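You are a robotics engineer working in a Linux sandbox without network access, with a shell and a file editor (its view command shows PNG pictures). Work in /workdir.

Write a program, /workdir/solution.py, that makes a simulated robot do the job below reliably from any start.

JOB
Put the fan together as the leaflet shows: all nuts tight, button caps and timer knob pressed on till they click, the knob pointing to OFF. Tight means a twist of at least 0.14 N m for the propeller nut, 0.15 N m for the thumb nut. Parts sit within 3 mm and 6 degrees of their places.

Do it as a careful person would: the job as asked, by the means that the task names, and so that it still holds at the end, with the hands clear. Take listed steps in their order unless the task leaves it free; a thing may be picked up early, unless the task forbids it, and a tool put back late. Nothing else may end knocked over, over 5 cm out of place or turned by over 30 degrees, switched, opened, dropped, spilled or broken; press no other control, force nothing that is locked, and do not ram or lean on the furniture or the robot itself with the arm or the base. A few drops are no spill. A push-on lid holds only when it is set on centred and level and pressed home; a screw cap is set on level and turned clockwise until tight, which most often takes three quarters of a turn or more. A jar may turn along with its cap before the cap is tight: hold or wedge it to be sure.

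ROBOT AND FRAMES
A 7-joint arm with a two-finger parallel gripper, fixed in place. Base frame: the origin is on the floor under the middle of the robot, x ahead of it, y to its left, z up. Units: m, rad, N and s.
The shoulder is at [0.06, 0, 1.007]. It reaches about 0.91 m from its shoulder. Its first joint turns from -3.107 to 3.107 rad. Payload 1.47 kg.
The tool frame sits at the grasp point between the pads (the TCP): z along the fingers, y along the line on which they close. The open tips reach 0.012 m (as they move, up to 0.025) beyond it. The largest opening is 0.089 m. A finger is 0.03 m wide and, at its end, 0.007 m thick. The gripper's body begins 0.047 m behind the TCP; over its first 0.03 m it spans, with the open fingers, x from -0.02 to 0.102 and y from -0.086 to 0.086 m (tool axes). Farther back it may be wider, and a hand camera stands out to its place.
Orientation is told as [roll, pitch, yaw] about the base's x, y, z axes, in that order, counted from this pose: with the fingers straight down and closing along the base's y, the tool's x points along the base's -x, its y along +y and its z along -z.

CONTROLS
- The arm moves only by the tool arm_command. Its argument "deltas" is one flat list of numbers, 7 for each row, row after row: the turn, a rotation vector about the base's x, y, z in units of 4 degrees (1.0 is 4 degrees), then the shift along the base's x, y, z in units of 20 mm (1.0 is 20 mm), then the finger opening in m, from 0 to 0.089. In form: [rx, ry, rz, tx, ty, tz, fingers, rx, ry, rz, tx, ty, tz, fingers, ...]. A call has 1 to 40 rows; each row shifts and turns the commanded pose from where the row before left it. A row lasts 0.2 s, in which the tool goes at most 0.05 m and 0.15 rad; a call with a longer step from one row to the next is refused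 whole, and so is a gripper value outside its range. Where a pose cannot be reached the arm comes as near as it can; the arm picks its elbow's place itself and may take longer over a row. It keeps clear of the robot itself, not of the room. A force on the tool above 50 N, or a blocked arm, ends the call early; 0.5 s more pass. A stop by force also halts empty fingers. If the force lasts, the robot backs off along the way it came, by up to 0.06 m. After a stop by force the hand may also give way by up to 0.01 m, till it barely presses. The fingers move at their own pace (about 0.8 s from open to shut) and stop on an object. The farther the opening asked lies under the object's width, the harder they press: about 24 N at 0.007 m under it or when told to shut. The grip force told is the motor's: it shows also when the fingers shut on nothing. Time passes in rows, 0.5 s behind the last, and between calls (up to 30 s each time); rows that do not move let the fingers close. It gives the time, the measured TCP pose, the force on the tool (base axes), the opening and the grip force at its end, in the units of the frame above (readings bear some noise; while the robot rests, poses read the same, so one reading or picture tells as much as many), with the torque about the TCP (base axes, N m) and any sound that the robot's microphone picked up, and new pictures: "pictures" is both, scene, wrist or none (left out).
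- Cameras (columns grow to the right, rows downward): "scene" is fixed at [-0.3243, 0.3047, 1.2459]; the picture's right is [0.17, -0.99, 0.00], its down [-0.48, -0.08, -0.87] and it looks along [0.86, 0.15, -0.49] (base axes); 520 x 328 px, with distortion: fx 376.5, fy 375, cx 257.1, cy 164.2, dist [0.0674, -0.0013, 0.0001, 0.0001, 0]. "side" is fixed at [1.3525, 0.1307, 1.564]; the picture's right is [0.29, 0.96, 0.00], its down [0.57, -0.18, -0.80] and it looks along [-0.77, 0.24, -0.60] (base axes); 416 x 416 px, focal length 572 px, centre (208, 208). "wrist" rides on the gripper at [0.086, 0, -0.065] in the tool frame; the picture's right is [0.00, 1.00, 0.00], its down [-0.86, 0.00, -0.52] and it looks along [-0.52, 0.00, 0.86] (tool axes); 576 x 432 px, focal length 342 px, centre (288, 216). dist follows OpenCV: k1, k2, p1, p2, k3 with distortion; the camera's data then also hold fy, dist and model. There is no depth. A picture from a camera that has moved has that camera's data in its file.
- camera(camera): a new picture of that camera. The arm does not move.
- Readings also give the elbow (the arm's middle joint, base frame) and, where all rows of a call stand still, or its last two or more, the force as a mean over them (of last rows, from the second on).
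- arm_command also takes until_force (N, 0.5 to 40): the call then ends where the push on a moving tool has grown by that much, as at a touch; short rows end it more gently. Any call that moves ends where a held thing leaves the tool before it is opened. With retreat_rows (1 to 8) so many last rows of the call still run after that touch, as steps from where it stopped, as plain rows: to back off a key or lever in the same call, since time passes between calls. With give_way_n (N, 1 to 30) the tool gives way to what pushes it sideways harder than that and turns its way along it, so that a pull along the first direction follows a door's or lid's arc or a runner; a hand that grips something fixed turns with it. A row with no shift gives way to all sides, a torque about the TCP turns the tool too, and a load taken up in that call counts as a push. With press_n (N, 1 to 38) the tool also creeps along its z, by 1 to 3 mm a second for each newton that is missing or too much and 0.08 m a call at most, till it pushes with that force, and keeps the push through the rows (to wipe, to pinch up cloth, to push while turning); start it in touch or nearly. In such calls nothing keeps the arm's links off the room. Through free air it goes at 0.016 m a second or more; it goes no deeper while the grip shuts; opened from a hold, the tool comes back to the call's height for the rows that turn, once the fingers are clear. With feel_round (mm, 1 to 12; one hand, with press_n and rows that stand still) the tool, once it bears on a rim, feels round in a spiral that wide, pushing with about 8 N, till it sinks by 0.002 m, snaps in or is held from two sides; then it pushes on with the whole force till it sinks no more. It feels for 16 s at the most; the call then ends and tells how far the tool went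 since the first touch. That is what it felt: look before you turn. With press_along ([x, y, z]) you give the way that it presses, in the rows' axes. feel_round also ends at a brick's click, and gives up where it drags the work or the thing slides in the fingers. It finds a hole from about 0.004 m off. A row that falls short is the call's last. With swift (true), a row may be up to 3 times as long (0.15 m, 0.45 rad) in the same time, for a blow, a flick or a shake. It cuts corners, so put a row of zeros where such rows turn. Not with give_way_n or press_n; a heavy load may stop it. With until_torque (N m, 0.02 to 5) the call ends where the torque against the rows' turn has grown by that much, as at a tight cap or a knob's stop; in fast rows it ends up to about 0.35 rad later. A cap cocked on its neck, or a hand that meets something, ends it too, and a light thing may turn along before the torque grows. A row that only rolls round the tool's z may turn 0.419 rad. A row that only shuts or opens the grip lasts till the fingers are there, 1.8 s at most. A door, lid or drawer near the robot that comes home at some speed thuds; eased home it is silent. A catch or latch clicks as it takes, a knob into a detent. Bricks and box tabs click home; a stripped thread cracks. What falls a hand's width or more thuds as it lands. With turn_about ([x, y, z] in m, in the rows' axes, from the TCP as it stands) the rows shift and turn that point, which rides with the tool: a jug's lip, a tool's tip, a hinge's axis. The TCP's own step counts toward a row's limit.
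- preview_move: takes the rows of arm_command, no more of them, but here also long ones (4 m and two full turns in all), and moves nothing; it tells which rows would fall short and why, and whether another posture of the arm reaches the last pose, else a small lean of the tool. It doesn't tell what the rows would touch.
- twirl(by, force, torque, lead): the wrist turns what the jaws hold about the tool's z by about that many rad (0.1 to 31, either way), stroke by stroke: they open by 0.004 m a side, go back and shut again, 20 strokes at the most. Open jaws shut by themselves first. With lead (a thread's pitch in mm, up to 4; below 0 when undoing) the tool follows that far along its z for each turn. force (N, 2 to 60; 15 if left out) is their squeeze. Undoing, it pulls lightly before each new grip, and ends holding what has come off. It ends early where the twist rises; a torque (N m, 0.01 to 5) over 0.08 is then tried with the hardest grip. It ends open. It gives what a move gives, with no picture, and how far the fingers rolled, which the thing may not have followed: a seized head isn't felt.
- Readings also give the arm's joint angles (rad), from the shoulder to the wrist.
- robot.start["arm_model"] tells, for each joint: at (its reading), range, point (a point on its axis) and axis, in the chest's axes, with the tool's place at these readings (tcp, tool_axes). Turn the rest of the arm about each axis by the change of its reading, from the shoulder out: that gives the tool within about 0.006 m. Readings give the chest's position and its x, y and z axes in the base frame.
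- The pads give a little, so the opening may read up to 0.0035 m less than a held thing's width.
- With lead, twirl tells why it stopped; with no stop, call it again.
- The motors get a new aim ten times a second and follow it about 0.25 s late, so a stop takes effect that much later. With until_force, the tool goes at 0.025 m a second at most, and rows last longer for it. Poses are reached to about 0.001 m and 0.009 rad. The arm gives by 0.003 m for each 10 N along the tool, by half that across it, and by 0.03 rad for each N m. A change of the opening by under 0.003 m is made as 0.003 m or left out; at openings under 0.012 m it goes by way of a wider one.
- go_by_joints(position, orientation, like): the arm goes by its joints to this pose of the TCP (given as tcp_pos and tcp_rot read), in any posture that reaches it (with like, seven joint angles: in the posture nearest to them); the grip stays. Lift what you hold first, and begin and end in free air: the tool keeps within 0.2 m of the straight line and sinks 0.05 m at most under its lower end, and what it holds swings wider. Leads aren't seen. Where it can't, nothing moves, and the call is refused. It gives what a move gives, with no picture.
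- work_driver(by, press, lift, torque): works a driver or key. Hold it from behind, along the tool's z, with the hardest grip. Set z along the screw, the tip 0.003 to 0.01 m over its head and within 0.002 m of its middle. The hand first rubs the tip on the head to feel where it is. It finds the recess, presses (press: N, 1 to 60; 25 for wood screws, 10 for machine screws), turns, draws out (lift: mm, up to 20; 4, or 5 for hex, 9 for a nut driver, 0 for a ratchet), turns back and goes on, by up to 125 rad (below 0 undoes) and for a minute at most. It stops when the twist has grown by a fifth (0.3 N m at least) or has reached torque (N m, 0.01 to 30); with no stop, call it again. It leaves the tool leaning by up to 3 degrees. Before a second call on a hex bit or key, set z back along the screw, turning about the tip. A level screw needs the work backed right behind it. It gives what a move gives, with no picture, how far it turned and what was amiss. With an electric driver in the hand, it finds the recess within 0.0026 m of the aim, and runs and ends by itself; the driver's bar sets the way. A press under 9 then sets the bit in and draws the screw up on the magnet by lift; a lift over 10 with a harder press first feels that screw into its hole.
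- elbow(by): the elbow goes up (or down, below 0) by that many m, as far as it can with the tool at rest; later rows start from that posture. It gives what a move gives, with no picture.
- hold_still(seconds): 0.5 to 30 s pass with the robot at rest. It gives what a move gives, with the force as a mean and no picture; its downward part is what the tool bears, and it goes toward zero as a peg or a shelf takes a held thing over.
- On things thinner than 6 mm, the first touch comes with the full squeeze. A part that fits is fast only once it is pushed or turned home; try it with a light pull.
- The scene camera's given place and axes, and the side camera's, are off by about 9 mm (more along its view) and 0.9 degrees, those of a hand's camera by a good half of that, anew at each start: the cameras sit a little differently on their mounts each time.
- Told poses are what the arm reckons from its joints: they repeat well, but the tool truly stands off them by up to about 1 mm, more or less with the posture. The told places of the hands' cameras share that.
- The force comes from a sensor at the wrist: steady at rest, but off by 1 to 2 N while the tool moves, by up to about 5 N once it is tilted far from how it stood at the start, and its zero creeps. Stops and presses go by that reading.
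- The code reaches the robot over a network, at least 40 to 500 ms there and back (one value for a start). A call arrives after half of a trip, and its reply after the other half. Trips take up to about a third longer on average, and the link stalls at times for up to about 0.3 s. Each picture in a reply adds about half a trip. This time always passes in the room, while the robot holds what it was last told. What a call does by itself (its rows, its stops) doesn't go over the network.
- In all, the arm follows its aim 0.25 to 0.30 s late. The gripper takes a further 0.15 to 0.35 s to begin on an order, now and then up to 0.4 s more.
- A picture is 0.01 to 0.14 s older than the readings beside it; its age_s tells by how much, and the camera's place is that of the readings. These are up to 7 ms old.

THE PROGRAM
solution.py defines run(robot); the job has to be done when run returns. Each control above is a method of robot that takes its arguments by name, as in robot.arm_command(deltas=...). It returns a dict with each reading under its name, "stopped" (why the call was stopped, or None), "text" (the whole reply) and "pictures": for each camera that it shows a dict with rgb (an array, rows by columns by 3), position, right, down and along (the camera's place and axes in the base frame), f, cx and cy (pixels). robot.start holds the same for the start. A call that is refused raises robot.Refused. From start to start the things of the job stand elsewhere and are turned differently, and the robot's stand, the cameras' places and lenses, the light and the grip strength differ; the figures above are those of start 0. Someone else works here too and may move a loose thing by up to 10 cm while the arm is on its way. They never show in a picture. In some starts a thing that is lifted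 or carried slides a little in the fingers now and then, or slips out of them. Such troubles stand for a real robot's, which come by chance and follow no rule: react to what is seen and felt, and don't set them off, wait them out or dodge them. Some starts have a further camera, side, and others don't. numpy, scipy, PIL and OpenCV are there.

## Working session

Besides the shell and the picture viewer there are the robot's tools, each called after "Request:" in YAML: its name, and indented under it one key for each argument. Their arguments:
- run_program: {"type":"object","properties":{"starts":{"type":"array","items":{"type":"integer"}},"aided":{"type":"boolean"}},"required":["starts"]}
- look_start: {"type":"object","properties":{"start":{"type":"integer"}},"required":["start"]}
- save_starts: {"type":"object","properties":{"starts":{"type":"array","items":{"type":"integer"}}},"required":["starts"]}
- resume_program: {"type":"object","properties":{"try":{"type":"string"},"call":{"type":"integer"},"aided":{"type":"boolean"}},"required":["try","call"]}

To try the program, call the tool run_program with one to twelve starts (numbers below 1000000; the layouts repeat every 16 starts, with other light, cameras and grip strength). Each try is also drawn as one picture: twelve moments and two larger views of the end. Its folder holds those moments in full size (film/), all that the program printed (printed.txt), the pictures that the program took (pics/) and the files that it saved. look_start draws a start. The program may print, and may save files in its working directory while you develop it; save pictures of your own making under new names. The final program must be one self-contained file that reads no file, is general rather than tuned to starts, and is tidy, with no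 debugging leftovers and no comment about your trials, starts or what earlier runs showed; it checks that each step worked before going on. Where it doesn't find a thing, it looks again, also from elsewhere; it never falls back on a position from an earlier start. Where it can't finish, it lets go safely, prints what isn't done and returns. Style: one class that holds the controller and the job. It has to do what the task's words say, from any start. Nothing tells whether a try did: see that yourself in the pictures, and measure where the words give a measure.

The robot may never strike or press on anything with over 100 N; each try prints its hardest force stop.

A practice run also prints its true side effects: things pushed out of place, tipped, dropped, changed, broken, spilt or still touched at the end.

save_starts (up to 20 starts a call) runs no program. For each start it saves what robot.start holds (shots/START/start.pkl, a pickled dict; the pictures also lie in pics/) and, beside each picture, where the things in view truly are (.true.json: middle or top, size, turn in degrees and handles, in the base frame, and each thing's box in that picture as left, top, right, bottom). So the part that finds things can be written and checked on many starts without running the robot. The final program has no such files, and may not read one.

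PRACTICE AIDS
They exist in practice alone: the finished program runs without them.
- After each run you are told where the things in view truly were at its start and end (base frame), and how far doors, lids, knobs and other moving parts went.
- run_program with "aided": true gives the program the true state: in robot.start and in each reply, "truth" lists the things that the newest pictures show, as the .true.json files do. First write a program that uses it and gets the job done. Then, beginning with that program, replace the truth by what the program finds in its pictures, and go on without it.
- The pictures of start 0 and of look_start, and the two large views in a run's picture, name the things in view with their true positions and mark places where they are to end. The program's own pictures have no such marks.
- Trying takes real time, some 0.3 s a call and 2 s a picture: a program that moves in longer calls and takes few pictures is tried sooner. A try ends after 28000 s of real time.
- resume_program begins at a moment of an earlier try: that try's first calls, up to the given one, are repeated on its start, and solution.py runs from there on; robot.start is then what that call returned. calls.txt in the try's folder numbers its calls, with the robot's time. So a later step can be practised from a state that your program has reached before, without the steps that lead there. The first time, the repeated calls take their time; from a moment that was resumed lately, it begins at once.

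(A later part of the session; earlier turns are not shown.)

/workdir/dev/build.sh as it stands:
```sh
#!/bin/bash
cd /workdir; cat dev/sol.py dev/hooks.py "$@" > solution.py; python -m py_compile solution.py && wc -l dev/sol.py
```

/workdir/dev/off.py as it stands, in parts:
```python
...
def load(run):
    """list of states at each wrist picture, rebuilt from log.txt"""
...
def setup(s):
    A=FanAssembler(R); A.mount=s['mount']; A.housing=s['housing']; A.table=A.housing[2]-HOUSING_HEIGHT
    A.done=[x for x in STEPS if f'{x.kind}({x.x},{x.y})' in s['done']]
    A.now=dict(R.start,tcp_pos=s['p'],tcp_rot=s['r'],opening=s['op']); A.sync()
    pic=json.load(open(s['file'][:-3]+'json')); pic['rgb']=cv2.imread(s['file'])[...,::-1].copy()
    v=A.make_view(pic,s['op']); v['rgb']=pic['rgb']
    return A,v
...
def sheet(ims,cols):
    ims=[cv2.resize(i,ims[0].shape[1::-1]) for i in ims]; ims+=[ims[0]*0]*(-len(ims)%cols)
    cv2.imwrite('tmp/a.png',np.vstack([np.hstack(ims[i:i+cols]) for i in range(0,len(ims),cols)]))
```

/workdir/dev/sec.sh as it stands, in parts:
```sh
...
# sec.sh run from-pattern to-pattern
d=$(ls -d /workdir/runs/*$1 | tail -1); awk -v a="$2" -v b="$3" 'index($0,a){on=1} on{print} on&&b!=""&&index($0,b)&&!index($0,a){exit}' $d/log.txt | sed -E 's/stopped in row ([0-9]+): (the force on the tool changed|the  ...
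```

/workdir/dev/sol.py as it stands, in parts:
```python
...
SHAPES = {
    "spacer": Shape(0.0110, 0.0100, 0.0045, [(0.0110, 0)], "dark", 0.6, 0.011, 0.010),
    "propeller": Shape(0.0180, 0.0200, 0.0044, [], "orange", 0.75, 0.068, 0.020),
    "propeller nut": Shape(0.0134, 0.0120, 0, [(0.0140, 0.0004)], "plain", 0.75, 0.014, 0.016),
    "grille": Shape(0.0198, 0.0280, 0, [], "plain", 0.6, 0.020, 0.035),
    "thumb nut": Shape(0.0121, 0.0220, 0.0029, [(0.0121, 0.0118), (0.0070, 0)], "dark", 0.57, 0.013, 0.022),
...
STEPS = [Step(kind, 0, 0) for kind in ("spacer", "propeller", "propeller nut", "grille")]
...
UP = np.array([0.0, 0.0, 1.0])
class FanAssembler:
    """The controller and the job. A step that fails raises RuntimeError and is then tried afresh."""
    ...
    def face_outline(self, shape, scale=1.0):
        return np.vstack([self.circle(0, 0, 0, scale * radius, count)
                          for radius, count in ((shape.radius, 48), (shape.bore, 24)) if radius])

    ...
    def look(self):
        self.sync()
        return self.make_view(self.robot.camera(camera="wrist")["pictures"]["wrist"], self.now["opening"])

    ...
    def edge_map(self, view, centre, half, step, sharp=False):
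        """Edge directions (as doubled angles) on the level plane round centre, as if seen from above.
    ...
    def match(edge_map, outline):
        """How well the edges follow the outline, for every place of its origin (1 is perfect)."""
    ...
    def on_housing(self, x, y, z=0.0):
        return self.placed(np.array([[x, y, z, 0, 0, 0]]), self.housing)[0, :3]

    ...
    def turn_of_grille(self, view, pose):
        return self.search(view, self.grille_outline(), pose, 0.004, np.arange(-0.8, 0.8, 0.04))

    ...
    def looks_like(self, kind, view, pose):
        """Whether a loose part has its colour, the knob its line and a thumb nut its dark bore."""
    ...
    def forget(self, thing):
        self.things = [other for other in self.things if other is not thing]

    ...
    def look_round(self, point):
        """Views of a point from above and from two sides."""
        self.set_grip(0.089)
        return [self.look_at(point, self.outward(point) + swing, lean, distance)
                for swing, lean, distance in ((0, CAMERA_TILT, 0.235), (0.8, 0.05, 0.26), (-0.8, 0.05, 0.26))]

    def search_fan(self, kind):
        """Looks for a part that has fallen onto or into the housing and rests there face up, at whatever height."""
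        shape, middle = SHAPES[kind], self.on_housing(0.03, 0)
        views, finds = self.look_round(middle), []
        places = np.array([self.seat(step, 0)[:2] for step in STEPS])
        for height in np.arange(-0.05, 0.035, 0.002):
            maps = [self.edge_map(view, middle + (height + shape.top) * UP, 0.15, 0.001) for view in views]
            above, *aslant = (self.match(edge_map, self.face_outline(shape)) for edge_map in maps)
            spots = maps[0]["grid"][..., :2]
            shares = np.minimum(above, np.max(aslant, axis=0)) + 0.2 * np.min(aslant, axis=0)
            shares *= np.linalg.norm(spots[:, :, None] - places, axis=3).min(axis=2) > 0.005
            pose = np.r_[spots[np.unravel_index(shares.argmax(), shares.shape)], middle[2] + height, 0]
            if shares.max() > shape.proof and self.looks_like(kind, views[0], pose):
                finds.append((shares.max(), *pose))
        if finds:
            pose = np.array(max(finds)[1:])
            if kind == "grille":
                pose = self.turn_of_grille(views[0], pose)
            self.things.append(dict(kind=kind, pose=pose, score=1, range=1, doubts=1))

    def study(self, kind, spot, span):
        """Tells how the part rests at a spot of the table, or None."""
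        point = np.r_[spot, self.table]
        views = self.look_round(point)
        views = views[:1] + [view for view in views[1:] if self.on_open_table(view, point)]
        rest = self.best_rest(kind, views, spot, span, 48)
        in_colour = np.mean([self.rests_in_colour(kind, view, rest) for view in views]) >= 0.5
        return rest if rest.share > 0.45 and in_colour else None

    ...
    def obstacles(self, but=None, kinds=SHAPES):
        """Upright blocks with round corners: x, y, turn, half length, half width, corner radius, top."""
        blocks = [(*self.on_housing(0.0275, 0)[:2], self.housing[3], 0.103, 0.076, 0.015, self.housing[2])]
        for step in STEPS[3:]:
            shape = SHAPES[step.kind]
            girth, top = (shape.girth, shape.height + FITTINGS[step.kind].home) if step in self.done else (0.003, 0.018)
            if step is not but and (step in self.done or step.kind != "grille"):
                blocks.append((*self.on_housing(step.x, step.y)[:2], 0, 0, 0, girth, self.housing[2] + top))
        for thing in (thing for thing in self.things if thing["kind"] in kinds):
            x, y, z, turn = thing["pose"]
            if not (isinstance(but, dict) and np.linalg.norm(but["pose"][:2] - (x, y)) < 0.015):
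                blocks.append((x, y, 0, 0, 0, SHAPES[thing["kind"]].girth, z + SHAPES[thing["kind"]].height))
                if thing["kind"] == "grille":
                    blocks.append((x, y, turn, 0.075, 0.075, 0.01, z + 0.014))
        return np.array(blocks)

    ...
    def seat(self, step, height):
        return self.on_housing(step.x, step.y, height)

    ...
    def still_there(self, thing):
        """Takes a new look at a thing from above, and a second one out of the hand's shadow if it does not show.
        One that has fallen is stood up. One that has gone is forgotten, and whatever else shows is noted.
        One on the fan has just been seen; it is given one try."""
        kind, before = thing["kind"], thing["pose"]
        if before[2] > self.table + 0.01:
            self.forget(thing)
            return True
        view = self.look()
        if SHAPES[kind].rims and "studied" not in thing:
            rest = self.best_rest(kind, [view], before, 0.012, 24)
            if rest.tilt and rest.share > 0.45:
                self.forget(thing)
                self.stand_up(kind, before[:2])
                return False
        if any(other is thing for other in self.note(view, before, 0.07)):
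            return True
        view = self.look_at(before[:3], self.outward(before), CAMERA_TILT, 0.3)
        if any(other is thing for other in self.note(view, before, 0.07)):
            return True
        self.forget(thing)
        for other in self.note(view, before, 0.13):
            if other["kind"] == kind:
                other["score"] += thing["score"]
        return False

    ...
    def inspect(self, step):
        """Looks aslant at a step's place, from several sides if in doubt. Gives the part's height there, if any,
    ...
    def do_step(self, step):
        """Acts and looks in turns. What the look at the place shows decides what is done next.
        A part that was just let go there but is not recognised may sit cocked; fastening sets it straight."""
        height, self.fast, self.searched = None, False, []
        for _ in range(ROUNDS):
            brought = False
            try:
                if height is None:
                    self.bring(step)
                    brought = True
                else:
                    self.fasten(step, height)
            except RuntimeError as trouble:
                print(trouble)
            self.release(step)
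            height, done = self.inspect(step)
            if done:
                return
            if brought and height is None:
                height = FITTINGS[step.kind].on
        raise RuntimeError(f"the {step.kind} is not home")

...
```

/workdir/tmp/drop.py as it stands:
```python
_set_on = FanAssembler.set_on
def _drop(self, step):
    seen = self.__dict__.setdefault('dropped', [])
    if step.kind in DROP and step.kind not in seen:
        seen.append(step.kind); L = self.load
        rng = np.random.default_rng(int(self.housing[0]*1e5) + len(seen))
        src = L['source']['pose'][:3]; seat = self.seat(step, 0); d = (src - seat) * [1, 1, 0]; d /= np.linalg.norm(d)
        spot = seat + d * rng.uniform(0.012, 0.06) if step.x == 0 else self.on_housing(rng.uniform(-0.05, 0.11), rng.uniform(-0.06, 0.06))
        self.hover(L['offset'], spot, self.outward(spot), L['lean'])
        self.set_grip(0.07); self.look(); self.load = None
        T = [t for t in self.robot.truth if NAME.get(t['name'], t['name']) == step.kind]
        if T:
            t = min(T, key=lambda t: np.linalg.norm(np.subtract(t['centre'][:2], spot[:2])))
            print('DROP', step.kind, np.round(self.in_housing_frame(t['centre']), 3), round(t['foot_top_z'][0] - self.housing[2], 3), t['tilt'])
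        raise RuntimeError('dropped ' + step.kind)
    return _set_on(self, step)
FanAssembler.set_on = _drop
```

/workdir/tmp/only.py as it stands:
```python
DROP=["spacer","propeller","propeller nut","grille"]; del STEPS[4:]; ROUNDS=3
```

```bash
cd /workdir; for s in 1 5; do grep -n "search_fan\|plan_grasp\|<< descend\|STOP\|seen_close" runs/063_start$s/log.txt | sed -E 's/ T [-0-9.]+ op/ op/; s/ J \[[^]]*\]//' | cut -c1-230 | sed -n 6,26p; echo; done; cat runs/063_start1/calls.txt | sed -n 1,3p; grep -n "search_fan" -B8 runs/063_start1/log.txt | grep picture | head -3
```

```text
129:<< search_fan  None [{'kind': 'spacer', 'pose': [0.4026, 0.632, 0.7949, 0.0], 'score': 1}, 'TRUTH [0.279, 0.616] z 0.744 yaw 171.0 tilt 180']
130:<< plan_grasp  [1.0745, 0.1] 
133:<< plan_grasp  [1.0745, 0.1] 
135:<< descend  -0.0 
137:<< seen_close [{'kind': 'spacer', 'pose': [0.4026, 0.632, 0.7949, 0.0], 'score': 1}] True TRUTH [0.279, 0.616] z 0.744 yaw 171.0 tilt 180 shares [0.24, 0.82, 1.0, 0.81, 0.26]
138:  #99 176.6 2 {'until_force': 4} p [0.4024, 0.6315, 0.832] r [-0.002, 0.103, -2.07] F [-1.0, 0.0, 1.7] op 0.0336 0.1 STOP stopped in row 2: the force on the tool changed by as much a 
139:<< descend  0.0086 
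199:<< search_fan  None [{'kind': 'spacer', 'pose': [0.4006, 0.717, 0.8009, 0.0], 'score': 1}, 'TRUTH [0.279, 0.616] z 0.744 yaw 171.0 tilt 180']
200:<< plan_grasp  [1.1277, 0.36] 
203:<< plan_grasp  [1.1277, 0.36] 
205:<< descend  0.0001 
207:<< seen_close [{'kind': 'spacer', 'pose': [0.4006, 0.717, 0.8009, 0.0], 'score': 1}] True TRUTH [0.279, 0.616] z 0.744 yaw 171.0 tilt 180 shares [0.81, 0.83, 0.25, 1.0, 0.29]
209:<< descend  0.0028 
274:<< search_fan  None [{'kind': 'spacer', 'pose': [0.3996, 0.719, 0.7989, 0.0], 'score': 1}, 'TRUTH [0.277, 0.617] z 0.744 yaw 172.0 tilt 180']
275:<< plan_grasp  [1.63, 0.44] 
278:<< plan_grasp  [1.63, 0.44] 
280:<< descend  0.0013 
282:<< seen_close [{'kind': 'spacer', 'pose': [0.3996, 0.719, 0.7989, 0.0], 'score': 1}] True TRUTH [0.277, 0.617] z 0.744 yaw 172.0 tilt 180 shares [0.25, 0.73, 0.86, 0.79, 0.34]
283:  #205 379.7 2 {'until_force': 4} p [0.3994, 0.716, 0.8347] r [0.0, 0.44, -1.51] F [0.3, 0.3, 0.6] op 0.0336 0.1 STOP stopped in row 2: the force on the tool changed by as much a 
284:<< descend  0.0047 
322:<< search_fan  None [{'kind': 'spacer', 'pose': [0.3996, 0.719, 0.7989, 0.0], 'score': 1}, 'TRUTH [0.277, 0.617] z 0.744 yaw 172.0 tilt 180']

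49:<< plan_grasp  [1.2772, 0.0] 
57:<< plan_grasp  [1.2758, 0.0] 
59:<< descend  -0.0002 
61:<< seen_close [{'kind': 'spacer', 'pose': [0.3751, 0.3779, 0.7399, 0.0], 'score': 1.9347}] True TRUTH [0.374, 0.379] z 0.74 yaw -2.0 tilt 0 shares [1.0, 0.8, 1.0, 0.35, 0.96]
63:<< descend  -0.0003 
141:<< search_fan  None ['TRUTH [0.352, 0.522] z 0.744 yaw 127.0 tilt 0']
218:<< search_fan  None [{'kind': 'spacer', 'pose': [0.4524, 0.5304, 0.7974, 0.0], 'score': 1}, 'TRUTH [0.352, 0.522] z 0.744 yaw 127.0 tilt 0']
219:<< plan_grasp  [0.9342, 0.0] 
222:<< plan_grasp  [0.9342, 0.0] 
224:<< descend  -0.0005 
226:<< seen_close [{'kind': 'spacer', 'pose': [0.4524, 0.5304, 0.7974, 0.0], 'score': 1}] True TRUTH [0.352, 0.522] z 0.744 yaw 127.0 tilt 0 shares [1.0, 1.0, 0.33, 0.16, 0.34]
227:  #157 336.5 2 {'until_force': 4} p [0.4528, 0.5306, 0.8309] r [0.003, -0.005, -2.212] F [-0.6, -0.8, 0.8] op 0.0341 0.2 STOP stopped in row 2: the force on the tool changed by as much a 
228:<< descend  0.0063 
292:<< search_fan  None [{'kind': 'spacer', 'pose': [0.4524, 0.5664, 0.7994, 0.0], 'score': 1}, 'TRUTH [0.352, 0.522] z 0.744 yaw 127.0 tilt 0']
293:<< plan_grasp  [0.9652, 0.0] 
296:<< plan_grasp  [0.9652, 0.0] 
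298:<< descend  -0.0002 
300:<< seen_close [{'kind': 'spacer', 'pose': [0.4524, 0.5664, 0.7994, 0.0], 'score': 1}] True TRUTH [0.352, 0.522] z 0.744 yaw 127.0 tilt 0 shares [1.0, 0.96, 1.0, 0.23, 0.25]
301:  #210 462.9 2 {'until_force': 4} p [0.454, 0.5661, 0.8308] r [0.0, -0.006, -2.175] F [-0.7, -0.7, 0.7] op 0.0337 0.0 STOP stopped in row 2: the force on the tool changed by as much a 
302:<< descend  0.0042 
347:<< search_fan  None [{'kind': 'spacer', 'pose': [0.4524, 0.5304, 0.7994, 0.0], 'score': 1}, 'TRUTH [0.352, 0.522] z 0.744 yaw 127.0 tilt 0']

1 0.1 s camera
2 5.0 s arm_command
3 5.2 s camera
124-  #91 picture
128-  #95 picture
194-  #142 picture
```

```bash
cd /workdir; cat > dev/t21.py <<'EOF'
from off import *
ims=[]
for run in ('063_start1','063_start5'):
    S=load(run); ks=sorted(S)
    i=[n for n,k in enumerate(ks) if 'search_fan' in S[k]['next']][0]
    for k in ks[i-2:i+1]:
        A,v=setup(S[k]); ims.append(v['rgb'][...,::-1].copy())
sheet(ims,3)
EOF
python dev/t21.py
```

```text
(no output)
```

View /workdir/tmp/a.png

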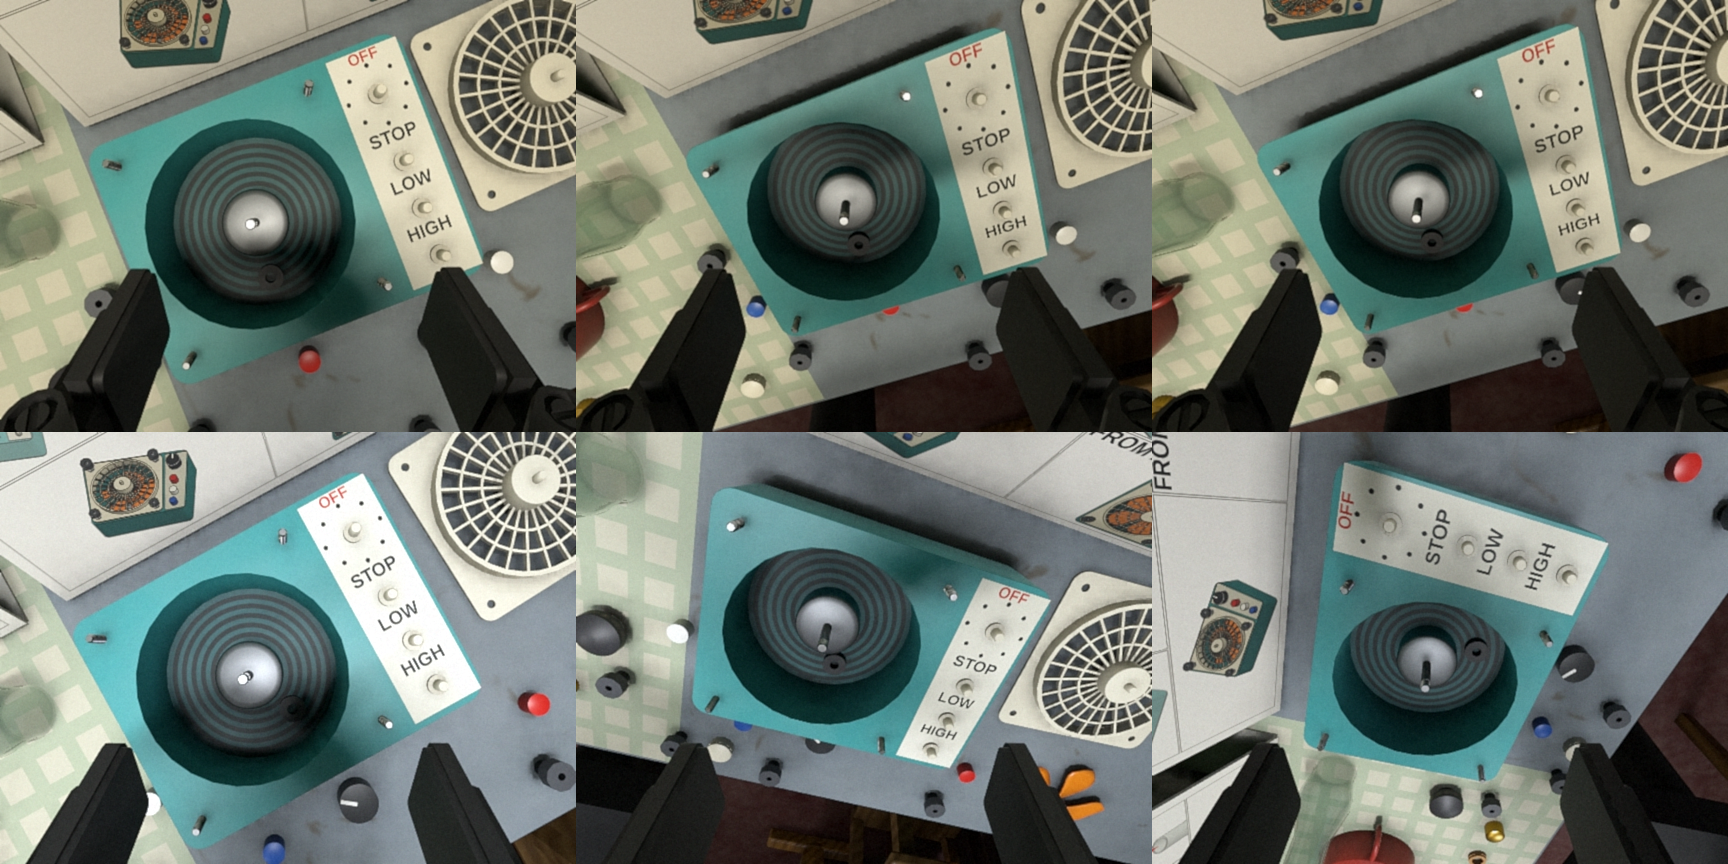

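```bash
cd /workdir; python - <<'EOF'
s=open('dev/sol.py').read()
a=s.index('    def search_fan(self'); b=s.index('    def study(self')
s=s[:a]+'''    def search_fan(self, kind):
        """Looks for a part that has fallen onto the fan and rests there face up, at whatever height."""
        shape, middle = SHAPES[kind], self.on_housing(0.03, 0)
        views, finds = self.look_round(middle), []
        places = np.array([self.seat(step, 0)[:2] for step in STEPS])
        for height in np.arange(-0.02, 0.035, 0.002):
            maps = [self.edge_map(view, middle + (height + shape.top) * UP, 0.15, 0.001) for view in views]
            spots = maps[0]["grid"][..., :2]
            shares = np.mean([self.match(edge_map, self.face_outline(shape)) for edge_map in maps], axis=0)
            shares *= np.linalg.norm(spots[:, :, None] - places, axis=3).min(axis=2) > 0.005
            finds.append((shares.max(), *spots.reshape(-1, 2)[shares.argmax()], middle[2] + height, 0))
        share, pose = max(finds)[0], np.array(max(finds)[1:])
        if share > 0.6 and self.looks_like(kind, views[0], pose):
            pose = self.turn_of_grille(views[0], pose) if kind == "grille" else pose
            self.things.append(dict(kind=kind, pose=pose, score=share, range=1, doubts=1))

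'''+s[b:]
open('dev/sol.py','w').write(s)
EOF
cat >> tmp/drop.py <<'EOF'
_do = FanAssembler.do_step
def _do2(self, step):
    try: _do(self, step)
    except RuntimeError as e: print('FAILED', e)
FanAssembler.do_step = _do2
EOF
echo 'DROP=["propeller","grille","thumb nut","blue cap","knob"]; STEPS[:]=[STEPS[i] for i in (0,1,2,3,5,8,11)]; ROUNDS=3' > tmp/only.py; dev/build.sh tmp/drop.py tmp/only.py
```

```text
1296 dev/sol.py
```

Request:
run_program:
  starts: [0,1,2,5]
  aided: true

```text
start 0: the program ran to its end; ended at 578 s after 315 calls; force stops 0; side effects: none; picture: runs/064_start0/film.png
truly, at the start (base frame, m): shaft spacer middle [0.297, 0.386, 0.745], turned 95.0 degrees; orange propeller middle [0.645, 0.419, 0.75], turned 39.0 degrees; front grille middle [0.55, 0.613, 0.757], turned 0.0 degrees; propeller nut middle [0.393, 0.44, 0.748], turned -11.0 degrees; thumb nut middle [0.141, 0.345, 0.751], turned -76.0 degrees; thumb nut middle [0.112, 0.423, 0.751], turned -170.0 degrees; thumb nut middle [0.336, 0.437, 0.751], turned 101.0 degrees; thumb nut middle [0.193, 0.384, 0.751], turned 174.0 degrees; red button cap middle [0.257, 0.37, 0.747], turned -173.0 degrees; white button cap middle [0.144, 0.483, 0.747], turned 65.0 degrees; blue button cap middle [0.469, 0.465, 0.747], turned 134.0 degrees; timer knob middle [0.438, 0.382, 0.749], turned 83.0 degrees; fan housing middle [0.313, 0.565, 0.781], turned 0.0 degrees; filler cap middle [0.045, 0.41, 0.748], turned 0.0 degrees; smoke cap middle [0.09, 0.49, 0.754], turned 0.0 degrees
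truly, at the end (base frame, m): shaft spacer middle [0.285, 0.565, 0.773], turned 104.0 degrees; orange propeller middle [0.283, 0.567, 0.788], turned 57.0 degrees; front grille middle [0.332, 0.575, 0.834], turned 12.0 degrees; propeller nut middle [0.285, 0.564, 0.806], turned 144.0 degrees; thumb nut middle [0.141, 0.345, 0.751], turned -76.0 degrees; thumb nut middle [0.112, 0.423, 0.751], turned -170.0 degrees; thumb nut middle [0.224, 0.543, 0.793], turned -7.0 degrees; thumb nut middle [0.193, 0.384, 0.751], turned 174.0 degrees; red button cap middle [0.257, 0.37, 0.747], turned -173.0 degrees; white button cap middle [0.144, 0.483, 0.747], turned 65.0 degrees; blue button cap middle [0.242, 0.518, 0.798], turned -122.0 degrees; timer knob middle [0.371, 0.604, 0.841], turned 94.0 degrees; round reflector middle [-0.275, 0.64, 0.81], turned 0.0 degrees; chimney holder middle [-0.205, 0.415, 0.747], turned 0.0 degrees; reflector bracket middle [-0.215, 0.54, 0.753], turned 0.0 degrees; burner collar middle [-0.115, 0.41, 0.753], turned 0.0 degrees
DROP propeller [ 0.033 -0.016] -0.009 6
dropped propeller
DROP grille [0.048 0.01 ] -0.0 5
dropped grille
it found no way there; nothing moved
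it found no way there; nothing moved
FAILED the fan housing was not found
DROP thumb nut [-0.06  -0.022] -0.031 102
dropped thumb nut
it found no way there; nothing moved
it found no way there; nothing moved
FAILED the fan housing was not found
DROP blue cap [-0.042 -0.047] -0.02 85
dropped blue cap
it found no way there; nothing moved
it found no way there; nothing moved
FAILED the fan housing was not found
DROP knob [0.087 0.039] 0.024 5
dropped knob
it found no way there; nothing moved
it found no way there; nothing moved
FAILED the fan housing was not found
done 7 sim 577.7 real 550

start 1: the program ran to its end; ended at 602 s after 336 calls; force stops 0; side effects: none; picture: runs/064_start1/film.png
truly, at the start (base frame, m): shaft spacer middle [0.262, 0.456, 0.745], turned -172.0 degrees; orange propeller middle [0.638, 0.484, 0.75], turned -105.0 degrees; front grille middle [0.554, 0.686, 0.757], turned 2.0 degrees; propeller nut middle [0.093, 0.481, 0.748], turned -150.0 degrees; thumb nut middle [0.509, 0.467, 0.751], turned -148.0 degrees; thumb nut middle [0.139, 0.65, 0.751], turned 141.0 degrees; thumb nut middle [0.355, 0.439, 0.751], turned 80.0 degrees; thumb nut middle [0.169, 0.508, 0.751], turned -109.0 degrees; red button cap middle [0.283, 0.537, 0.747], turned 9.0 degrees; white button cap middle [0.468, 0.556, 0.747], turned 17.0 degrees; blue button cap middle [0.15, 0.583, 0.747], turned 166.0 degrees; timer knob middle [0.397, 0.514, 0.749], turned -111.0 degrees
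truly, at the end (base frame, m): shaft spacer middle [0.285, 0.666, 0.773], turned 106.0 degrees; orange propeller middle [0.288, 0.665, 0.788], turned -87.0 degrees; front grille middle [0.32, 0.667, 0.836], turned 15.0 degrees; propeller nut middle [0.285, 0.665, 0.806], turned -10.0 degrees; thumb nut middle [0.509, 0.467, 0.751], turned -148.0 degrees; thumb nut middle [0.139, 0.65, 0.751], turned 141.0 degrees; thumb nut middle [0.355, 0.439, 0.751], turned 80.0 degrees; thumb nut middle [0.325, 0.733, 0.838], turned -124.0 degrees; red button cap middle [0.283, 0.537, 0.747], turned 9.0 degrees; white button cap middle [0.468, 0.556, 0.747], turned 17.0 degrees; blue button cap middle [0.274, 0.672, 0.832], turned -168.0 degrees; timer knob middle [0.323, 0.712, 0.848], turned -116.0 degrees; chimney holder middle [-0.205, 0.515, 0.747], turned 0.0 degrees; burner collar middle [-0.115, 0.51, 0.753], turned 0.0 degrees; reflector bracket middle [-0.215, 0.64, 0.753], turned 0.0 degrees; cork seal middle [-0.025, 0.51, 0.744], turned 0.0 degrees
DROP propeller [ 0.037 -0.021] -0.011 7
dropped propeller
DROP grille [0.035 0.   ] 0.001 7
dropped grille
it found no way there; nothing moved
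it found no way there; nothing moved
FAILED the fan housing was not found
DROP thumb nut [0.039 0.067] 0.013 127
dropped thumb nut
it found no way there; nothing moved
it found no way there; nothing moved
FAILED the fan housing was not found
DROP blue cap [-0.011  0.006] 0.014 34
dropped blue cap
it found no way there; nothing moved
it found no way there; nothing moved
FAILED the fan housing was not found
DROP knob [0.037 0.046] 0.022 48
dropped knob
it found no way there; nothing moved
it found no way there; nothing moved
FAILED the fan housing was not found
done 7 sim 601.8 real 670

start 2: the program ran to its end; ended at 524 s after 309 calls; force stops 0; side effects: none; picture: runs/064_start2/film.png
truly, at the start (base frame, m): shaft spacer middle [0.06, 0.371, 0.745], turned 87.0 degrees; orange propeller middle [0.542, 0.419, 0.75], turned 80.0 degrees; front grille middle [0.5, 0.613, 0.757], turned 0.0 degrees; propeller nut middle [0.054, 0.422, 0.748], turned 26.0 degrees; thumb nut middle [0.152, 0.342, 0.751], turned -89.0 degrees; thumb nut middle [0.107, 0.505, 0.751], turned 101.0 degrees; thumb nut middle [0.126, 0.424, 0.751], turned 158.0 degrees; thumb nut middle [0.228, 0.364, 0.751], turned -6.0 degrees; red button cap middle [0.418, 0.424, 0.747], turned 156.0 degrees; white button cap middle [0.433, 0.49, 0.747], turned 14.0 degrees; blue button cap middle [0.259, 0.425, 0.747], turned 22.0 degrees; timer knob middle [0.398, 0.374, 0.749], turned 71.0 degrees; glass chimney middle [0.045, 0.63, 0.802], turned 0.0 degrees; smoke cap middle [0.04, 0.49, 0.754], turned 0.0 degrees; filler cap middle [-0.005, 0.41, 0.748], turned 0.0 degrees; lamp tank middle [-0.106, 0.56, 0.773], turned 0.0 degrees
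truly, at the end (base frame, m): shaft spacer middle [0.235, 0.565, 0.773], turned 70.0 degrees; orange propeller middle [0.233, 0.565, 0.788], turned 106.0 degrees; front grille middle [0.254, 0.567, 0.835], turned 15.0 degrees; propeller nut middle [0.235, 0.565, 0.806], turned 174.0 degrees; thumb nut middle [0.152, 0.342, 0.751], turned -89.0 degrees; thumb nut middle [0.107, 0.505, 0.751], turned 101.0 degrees; thumb nut middle [0.126, 0.424, 0.751], turned 158.0 degrees; thumb nut middle [0.228, 0.364, 0.751], turned -6.0 degrees; red button cap middle [0.418, 0.424, 0.747], turned 156.0 degrees; white button cap middle [0.433, 0.49, 0.747], turned 14.0 degrees; blue button cap middle [0.294, 0.615, 0.841], turned 7.0 degrees; timer knob middle [0.322, 0.562, 0.849], turned 100.0 degrees; burner collar middle [-0.165, 0.41, 0.753], turned 0.0 degrees; chimney holder middle [-0.255, 0.415, 0.747], turned 0.0 degrees; round reflector middle [-0.325, 0.64, 0.81], turned 0.0 degrees; lamp tank middle [-0.106, 0.56, 0.773], turned 0.0 degrees
DROP propeller [ 0.014 -0.007] 0.0 0
dropped propeller
DROP grille [0.018 0.002] 0.0 6
dropped grille
the grille is out of reach
the grille is out of reach
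FAILED the grille is not home
the thumb nut is out of reach
it found no way there; nothing moved
it found no way there; nothing moved
FAILED the fan housing was not found
DROP blue cap [0.058 0.05 ] 0.02 47
dropped blue cap
it found no way there; nothing moved
it found no way there; nothing moved
FAILED the fan housing was not found
DROP knob [ 0.086 -0.003] 0.024 34
dropped knob
it found no way there; nothing moved
it found no way there; nothing moved
FAILED the fan housing was not found
done 7 sim 524.0 real 654

start 5: the program ran to its end; ended at 635 s after 305 calls; force stops 0; side effects: none; picture: runs/064_start5/film.png
truly, at the start (base frame, m): shaft spacer middle [0.456, 0.408, 0.745], turned -2.0 degrees; orange propeller middle [0.66, 0.403, 0.75], turned -80.0 degrees; front grille middle [0.615, 0.591, 0.757], turned 3.0 degrees; propeller nut middle [0.259, 0.371, 0.748], turned 14.0 degrees; thumb nut middle [0.151, 0.436, 0.751], turned 107.0 degrees; thumb nut middle [0.32, 0.36, 0.751], turned -86.0 degrees; thumb nut middle [0.52, 0.367, 0.751], turned -50.0 degrees; thumb nut middle [0.213, 0.372, 0.751], turned 172.0 degrees; red button cap middle [0.537, 0.423, 0.747], turned 114.0 degrees; white button cap middle [0.207, 0.51, 0.747], turned 84.0 degrees; blue button cap middle [0.279, 0.422, 0.747], turned 118.0 degrees; timer knob middle [0.363, 0.426, 0.749], turned 52.0 degrees
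truly, at the end (base frame, m): shaft spacer middle [0.335, 0.566, 0.773], turned 17.0 degrees; orange propeller middle [0.337, 0.566, 0.788], turned -50.0 degrees; front grille middle [0.347, 0.568, 0.832], turned 21.0 degrees; propeller nut middle [0.335, 0.565, 0.806], turned -153.0 degrees; thumb nut middle [0.151, 0.436, 0.751], turned 107.0 degrees; thumb nut middle [0.32, 0.36, 0.751], turned -86.0 degrees; thumb nut middle [0.52, 0.367, 0.751], turned -50.0 degrees; thumb nut middle [0.213, 0.372, 0.751], turned 172.0 degrees; red button cap middle [0.537, 0.423, 0.747], turned 114.0 degrees; white button cap middle [0.207, 0.51, 0.747], turned 84.0 degrees; blue button cap middle [0.416, 0.515, 0.831], turned 113.0 degrees; timer knob middle [0.345, 0.619, 0.841], turned 38.0 degrees; round reflector middle [-0.225, 0.64, 0.81], turned 0.0 degrees; chimney holder middle [-0.155, 0.415, 0.747], turned 0.0 degrees; reflector bracket middle [-0.165, 0.54, 0.753], turned 0.0 degrees; burner collar middle [-0.065, 0.41, 0.753], turned 0.0 degrees
DROP propeller [ 0.036 -0.012] 0.001 0
dropped propeller
DROP grille [0.011 0.003] 0.001 6
dropped grille
the grille is out of reach
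the grille is out of reach
FAILED the grille is not home
the thumb nut is out of reach
it found no way there; nothing moved
it found no way there; nothing moved
FAILED the fan housing was not found
DROP blue cap [ 0.08  -0.049] 0.018 6
dropped blue cap
it found no way there; nothing moved
it found no way there; nothing moved
FAILED the fan housing was not found
DROP knob [0.008 0.055] 0.025 6
dropped knob
it found no way there; nothing moved
it found no way there; nothing moved
FAILED the fan housing was not found
done 7 sim 634.3 real 576
```

```bash
cd /workdir; grep -n "reset_posture" -B4 -A3 runs/064_start0/log.txt | sed -E 's/ T [-0-9.]+ op/ op/; s/ F \[[^]]*\]//' | cut -c1-290 | head -36; grep -c reset_posture runs/06[34]*/log.txt; grep -h "'like'" runs/06[34]*/log.txt | cut -c1-330 | head; grep -h search_fan runs/064*/log.txt | cut -c1-220
```

```text
290-  #180 361.4 7  p [-0.0361, 0.5311, 1.0166] r [0.005, 0.546, -1.386] op 0.07 0.0 J [1.34, -0.14, 0.4, 2.26, 0.11, 0.47, -0.08]  
291-  #181 picture
292-  #182 365.8 7  p [-0.2126, 0.4665, 1.016] r [-0.005, 0.548, -1.045] op 0.07 0.1 J [2.63, -0.14, -0.52, 2.26, -0.14, 0.46, 0.1]  
293-  #183 366.9 2  p [-0.2121, 0.4659, 1.0762] r [0.005, 0.543, -1.041] op 0.07 0.1 J [2.6, -0.2, -0.47, 2.13, -0.17, 0.65, 0.12]  
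294:<< reset_posture  None 
295-  #184 368.4 3  p [-0.2125, 0.4668, 1.0162] r [-0.005, 0.548, -1.045] op 0.07 0.0 J [2.7, -0.15, -0.59, 2.26, -0.17, 0.47, 0.12]  
296-  #185 369.5 2  p [-0.2128, 0.4662, 1.0765] r [0.004, 0.547, -1.04] op 0.07 0.0 J [2.66, -0.2, -0.53, 2.13, -0.19, 0.65, 0.14]  
297:<< reset_posture  None 
298-  #186 371.3 5  p [-0.2122, 0.4663, 1.0159] r [0.004, 0.547, -1.04] op 0.07 0.1 J [2.64, -0.14, -0.53, 2.26, -0.16, 0.47, 0.12]  
299-  #187 picture
300-!! find_housing the fan housing was not found
--
331-  #202 picture
332-  #203 397.8 4  p [0.2698, 0.5275, 1.0163] r [-0.002, 0.541, -1.946] op 0.07 0.1 J [2.91, 0.18, -1.75, 2.14, 0.37, 0.52, -0.27]  
333-  #204 398.9 2  p [0.2689, 0.5272, 1.0765] r [-0.002, 0.541, -1.946] op 0.07 0.0 J [2.9, 0.37, -1.86, 2.0, 0.58, 0.75, -0.4]  
334-  #205 401.9 0 {'position': [0.28170432767381504, 0.5574367172578875, 0.9856481704249419], 'orientation': [0, 0, -1.949274972515812], 'like': [1.192317681073981, 0.4, 0, 1.6, 0, 1.2, 0]} p [0.2817, 0.5569, 0.9853] r [0.007, -0.002, -1.95] op 0.07 0.0 J [1.19, 0.44, 0.01, 1.4, -0.01, 1.
335:<< reset_posture  None 
336-  #206 403.8 6  p [0.2688, 0.5279, 1.0164] r [-0.004, 0.546, -1.946] op 0.07 0.0 J [1.17, -0.03, 0.03, 2.16, 0.01, 0.47, -0.01]  
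337-  #207 picture
338-  #208 406.6 4  p [0.1989, 0.5085, 1.016] r [-0.003, 0.546, -1.84] op 0.07 0.1 J [1.21, -0.17, 0.09, 2.3, 0.04, 0.46, -0.03]  
--
350-  #220 429.6 7  p [-0.037, 0.5313, 1.0157] r [0.0, 0.543, -1.393] op 0.07 0.1 J [1.34, -0.13, 0.4, 2.25, 0.11, 0.47, -0.07]  
351-  #221 picture
352-  #222 433.9 7  p [-0.212, 0.4655, 1.0172] r [0.0, 0.545, -1.042] op 0.07 0.0 J [2.65, -0.15, -0.54, 2.26, -0.16, 0.48, 0.12]  
353-  #223 435.0 2  p [-0.2117, 0.4658, 1.0764] r [-0.002, 0.545, -1.044] op 0.07 0.1 J [2.62, -0.2, -0.49, 2.13, -0.17, 0.65, 0.12]  
354:<< reset_posture  None 
355-  #224 436.5 3  p [-0.2129, 0.4662, 1.0166] r [0.0, 0.543, -1.033] op 0.07 0.1 J [2.71, -0.15, -0.6, 2.25, -0.17, 0.48, 0.11]  
356-  #225 437.6 2  p [-0.213, 0.4658, 1.0764] r [0.0, 0.543, -1.033] op 0.07 0.1 J [2.68, -0.21, -0.55, 2.13, -0.18, 0.65, 0.12]  
357:<< reset_posture  None 
358-  #226 439.5 5  p [-0.2124, 0.4666, 1.0157] r [0.0, 0.543, -1.042] op 0.07 0.1 J [2.65, -0.14, -0.54, 2.25, -0.16, 0.48, 0.11]  
359-  #227 picture
360-!! find_housing the fan housing was not found
--
405-  #256 picture
406-  #257 492.4 7  p [-0.0362, 0.5316, 1.0155] r [-0.003, 0.543, -1.394] op 0.07 0.2 J [2.47, -0.16, -0.7, 2.25, -0.21, 0.48, 0.15]  
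407-  #258 493.6 2  p [-0.0361, 0.5308, 1.0756] r [-0.005, 0.545, -1.394] op 0.07 0.0 J [2.44, -0.22, -0.64, 2.13, -0.23, 0.66, 0.16]  
runs/063_start0/log.txt:8
runs/063_start1/log.txt:2
runs/063_start2/log.txt:6
runs/063_start5/log.txt:10
runs/064_start0/log.txt:11
runs/064_start1/log.txt:10
runs/064_start2/log.txt:8
runs/064_start5/log.txt:8
  #98 177.7 0 {'position': [0.4855657434285525, 0.4228583880479301, 0.9857281584750899], 'orientation': [0, 0, -2.3592672928123046], 'like': [0.7823253607774885, 0.4, 0, 1.6, 0, 1.2, 0]} p [0.4857, 0.423, 0.9864] r [0.0, 0.002, -2.362] F [0.3, 0.4, -0.1] T 0.0 op 0.0883 0.0 J [0.78, 0.44, 0.0, 1.4, 0.0, 1.3, 0.0]  
  #126 241.9 0 {'position': [-0.03979513241877734, 0.5915425707684654, 0.9857281584750899], 'orientation': [0, 0, -1.4036945268637908], 'like': [1.7378981267260023, 0.4, 0, 1.6, 0, 1.2, 0]} p [-0.0398, 0.592, 0.9858] r [0.0, -0.002, -1.403] F [0.4, 0.4, 0.1] T 0.01 op 0.0883 0.0 J [1.77, 0.45, -0.04, 1.39, 0.02, 1.3, -0.01]  
  #163 324.1 0 {'position': [0.22241144264784685, 0.5775006607484492, 0.9857281584750899], 'orientation': [0, 0, -1.844901617637815], 'like': [1.296691035951978, 0.4, 0, 1.6, 0, 1.2, 0]} p [0.2226, 0.5775, 0.9858] r [-0.004, -0.002, -1.846] F [-0.1, 0.1, -0.3] T 0.02 op 0.0888 0.2 J [1.28, 0.44, 0.02, 1.39, -0.01, 1.31, 0.01]  
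  #214 430.6 0 {'position': [0.18282753251031697, 0.587193280446343, 0.9857281584750899], 'orientation': [0, 0, -1.7769663600185717], 'like': [1.3646262935712214, 0.4, 0, 1.6, 0, 1.2, 0]} p [0.1832, 0.5876, 0.9857] r [0.002, 0.002, -1.777] F [-0.3, 0.3, 0.2] T 0.0 op 0.0888 0.0 J [1.34, 0.44, 0.03, 1.4, -0.02, 1.3, 0.01]  
  #220 440.9 0 {'position': [0.13930855984351437, 0.5946353632797933, 0.9857281584750899], 'orientation': [0, 0, -1.7033652244234203], 'like': [1.4382274291663728, 0.4, 0, 1.6, 0, 1.2, 0]} p [0.139, 0.5946, 0.9851] r [-0.003, -0.002, -1.705] F [-0.2, 0.1, 0.3] T 0.01 op 0.0888 0.1 J [1.41, 0.44, 0.03, 1.4, -0.01, 1.3, 0.01]  
  #231 459.9 0 {'position': [0.2647279782727028, 0.5638915379794025, 0.9857281584750899], 'orientation': [0, 0, -1.919003683416804], 'like': [1.222588970172989, 0.4, 0, 1.6, 0, 1.2, 0]} p [0.2645, 0.564, 0.9855] r [-0.001, -0.002, -1.918] F [0.0, 0.4, 0.4] T 0.01 op 0.0888 0.1 J [1.2, 0.45, 0.04, 1.4, -0.01, 1.3, 0.01]  
  #283 568.3 0 {'position': [0.1241513411500581, 0.59646064689908, 0.9857281584750899], 'orientation': [0, 0, -1.6779199937709308], 'like': [1.4636726598188623, 0.4, 0, 1.6, 0, 1.2, 0]} p [0.1241, 0.5966, 0.9853] r [-0.004, 0.0, -1.677] F [-0.2, 0.4, 0.1] T 0.01 op 0.0888 0.1 J [1.44, 0.44, 0.03, 1.4, -0.01, 1.3, 0.0]  
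  #289 580.0 0 {'position': [-0.019095054925722388, 0.5946637953728329, 0.9857281584750899], 'orientation': [0, 0, -1.4385864120440757], 'like': [1.7030062415457174, 0.4, 0, 1.6, 0, 1.2, 0]} p [-0.0192, 0.5954, 0.986] r [0.0, 0.001, -1.438] F [-0.2, 0.2, 0.3] T 0.0 op 0.0888 0.0 J [1.67, 0.44, 0.04, 1.4, -0.02, 1.3, 0.01]  
  #177 333.8 0 {'position': [0.22346609930971575, 0.5772879320145616, 0.9843614293536984], 'orientation': [0, 0, -1.8462083951405637], 'like': [1.2953842584492294, 0.4, 0, 1.6, 0, 1.2, 0]} p [0.2235, 0.5776, 0.984] r [-0.002, 0.0, -1.843] F [-0.6, 0.6, 0.5] T -0.01 op 0.0888 0.0 J [1.27, 0.45, 0.03, 1.4, -0.01, 1.3, 0.0]  
  #389 764.1 0 {'position': [0.08859403499502172, 0.5992325016914237, 0.9843614293536984], 'orientation': [0, 0, -1.6179705468133196], 'like': [1.5236221067764735, 0.4, 0, 1.6, 0, 1.2, 0]} p [0.0885, 0.5999, 0.9846] r [0.004, -0.004, -1.618] F [0.0, -0.3, 0.1] T -0.02 op 0.0888 0.0 J [1.5, 0.45, 0.04, 1.39, -0.02, 1.31, 0.01]  
<< search_fan  None [{'kind': 'propeller', 'pose': [0.3167, 0.5469, 0.8041, 0.0], 'score': 0.8625}, 'TRUTH [0.317, 0.549] z 0.797 yaw 55.0 tilt 6']
<< search_fan  None [{'kind': 'propeller', 'pose': [0.3198, 0.647, 0.803, 0.0], 'score': 0.953}, 'TRUTH [0.322, 0.645] z 0.794 yaw -96.0 tilt 7']
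<< search_fan  None [{'kind': 'propeller', 'pose': [0.2526, 0.5576, 0.8059, 0.0], 'score': 0.8993}, 'TRUTH [0.25, 0.558] z 0.806 yaw 104.0 tilt 0']
<< search_fan  None [{'kind': 'grille', 'pose': [0.2556, 0.5645, 0.8139, 0.24], 'score': 0.7866}, 'TRUTH [0.254, 0.567] z 0.806 yaw 15.0 tilt 6']
<< search_fan  None [{'kind': 'propeller', 'pose': [0.3713, 0.5505, 0.805, 0.0], 'score': 0.8751}, 'TRUTH [0.372, 0.552] z 0.806 yaw -55.0 tilt 0']
<< search_fan  None [{'kind': 'grille', 'pose': [0.3495, 0.5679, 0.811, 0.36], 'score': 0.7419}, 'TRUTH [0.347, 0.568] z 0.806 yaw 21.0 tilt 6']
```

```bash
cd /workdir; python - <<'EOF'
s=open('dev/sol.py').read()
def rep(a,b):
    global s
    assert s.count(a)==1,(s.count(a),a)
    s=s.replace(a,b)
rep('''score=share, range=1, doubts=1))''','''score=share, range=1, doubts=1, on_fan=True))''')
rep('''        kind, before = thing["kind"], thing["pose"]
        if before[2] > self.table + 0.01:
            self.forget(thing)
            return True
        view = self.look()
''','''        if "on_fan" in thing:
            self.forget(thing)
            return True
        view, kind, before = self.look(), thing["kind"], thing["pose"]
''')
rep('''if thing["kind"] in kinds):''','''if thing["kind"] in kinds and "on_fan" not in thing):''')
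rep('''            brought = False
            try:''','''            brought = done = False
            try:''')
rep('''            height, done = self.inspect(step)
''','''            try:
                height, done = self.inspect(step)
            except RuntimeError as trouble:
                print(trouble)
''')
open('dev/sol.py','w').write(s)
EOF
echo 'DROP=["grille"]; STEPS[:]=[STEPS[i] for i in (3,5)]; ROUNDS=3' > tmp/only.py; grep -n "STEPS\[" dev/sol.py
```

```text
716:        for x, y, turn, *halves, radius, top in self.obstacles(kinds=[step.kind for step in STEPS[len(self.done):]]):
832:        for step in STEPS[3:]:
```

```bash
cd /workdir; echo 'DROP=["grille"]; STEPS[:]=[STEPS[i] for i in (0,1,2,3,5)]; ROUNDS=4' > tmp/only.py; dev/build.sh tmp/drop.py tmp/only.py
```

```text
1298 dev/sol.py
```

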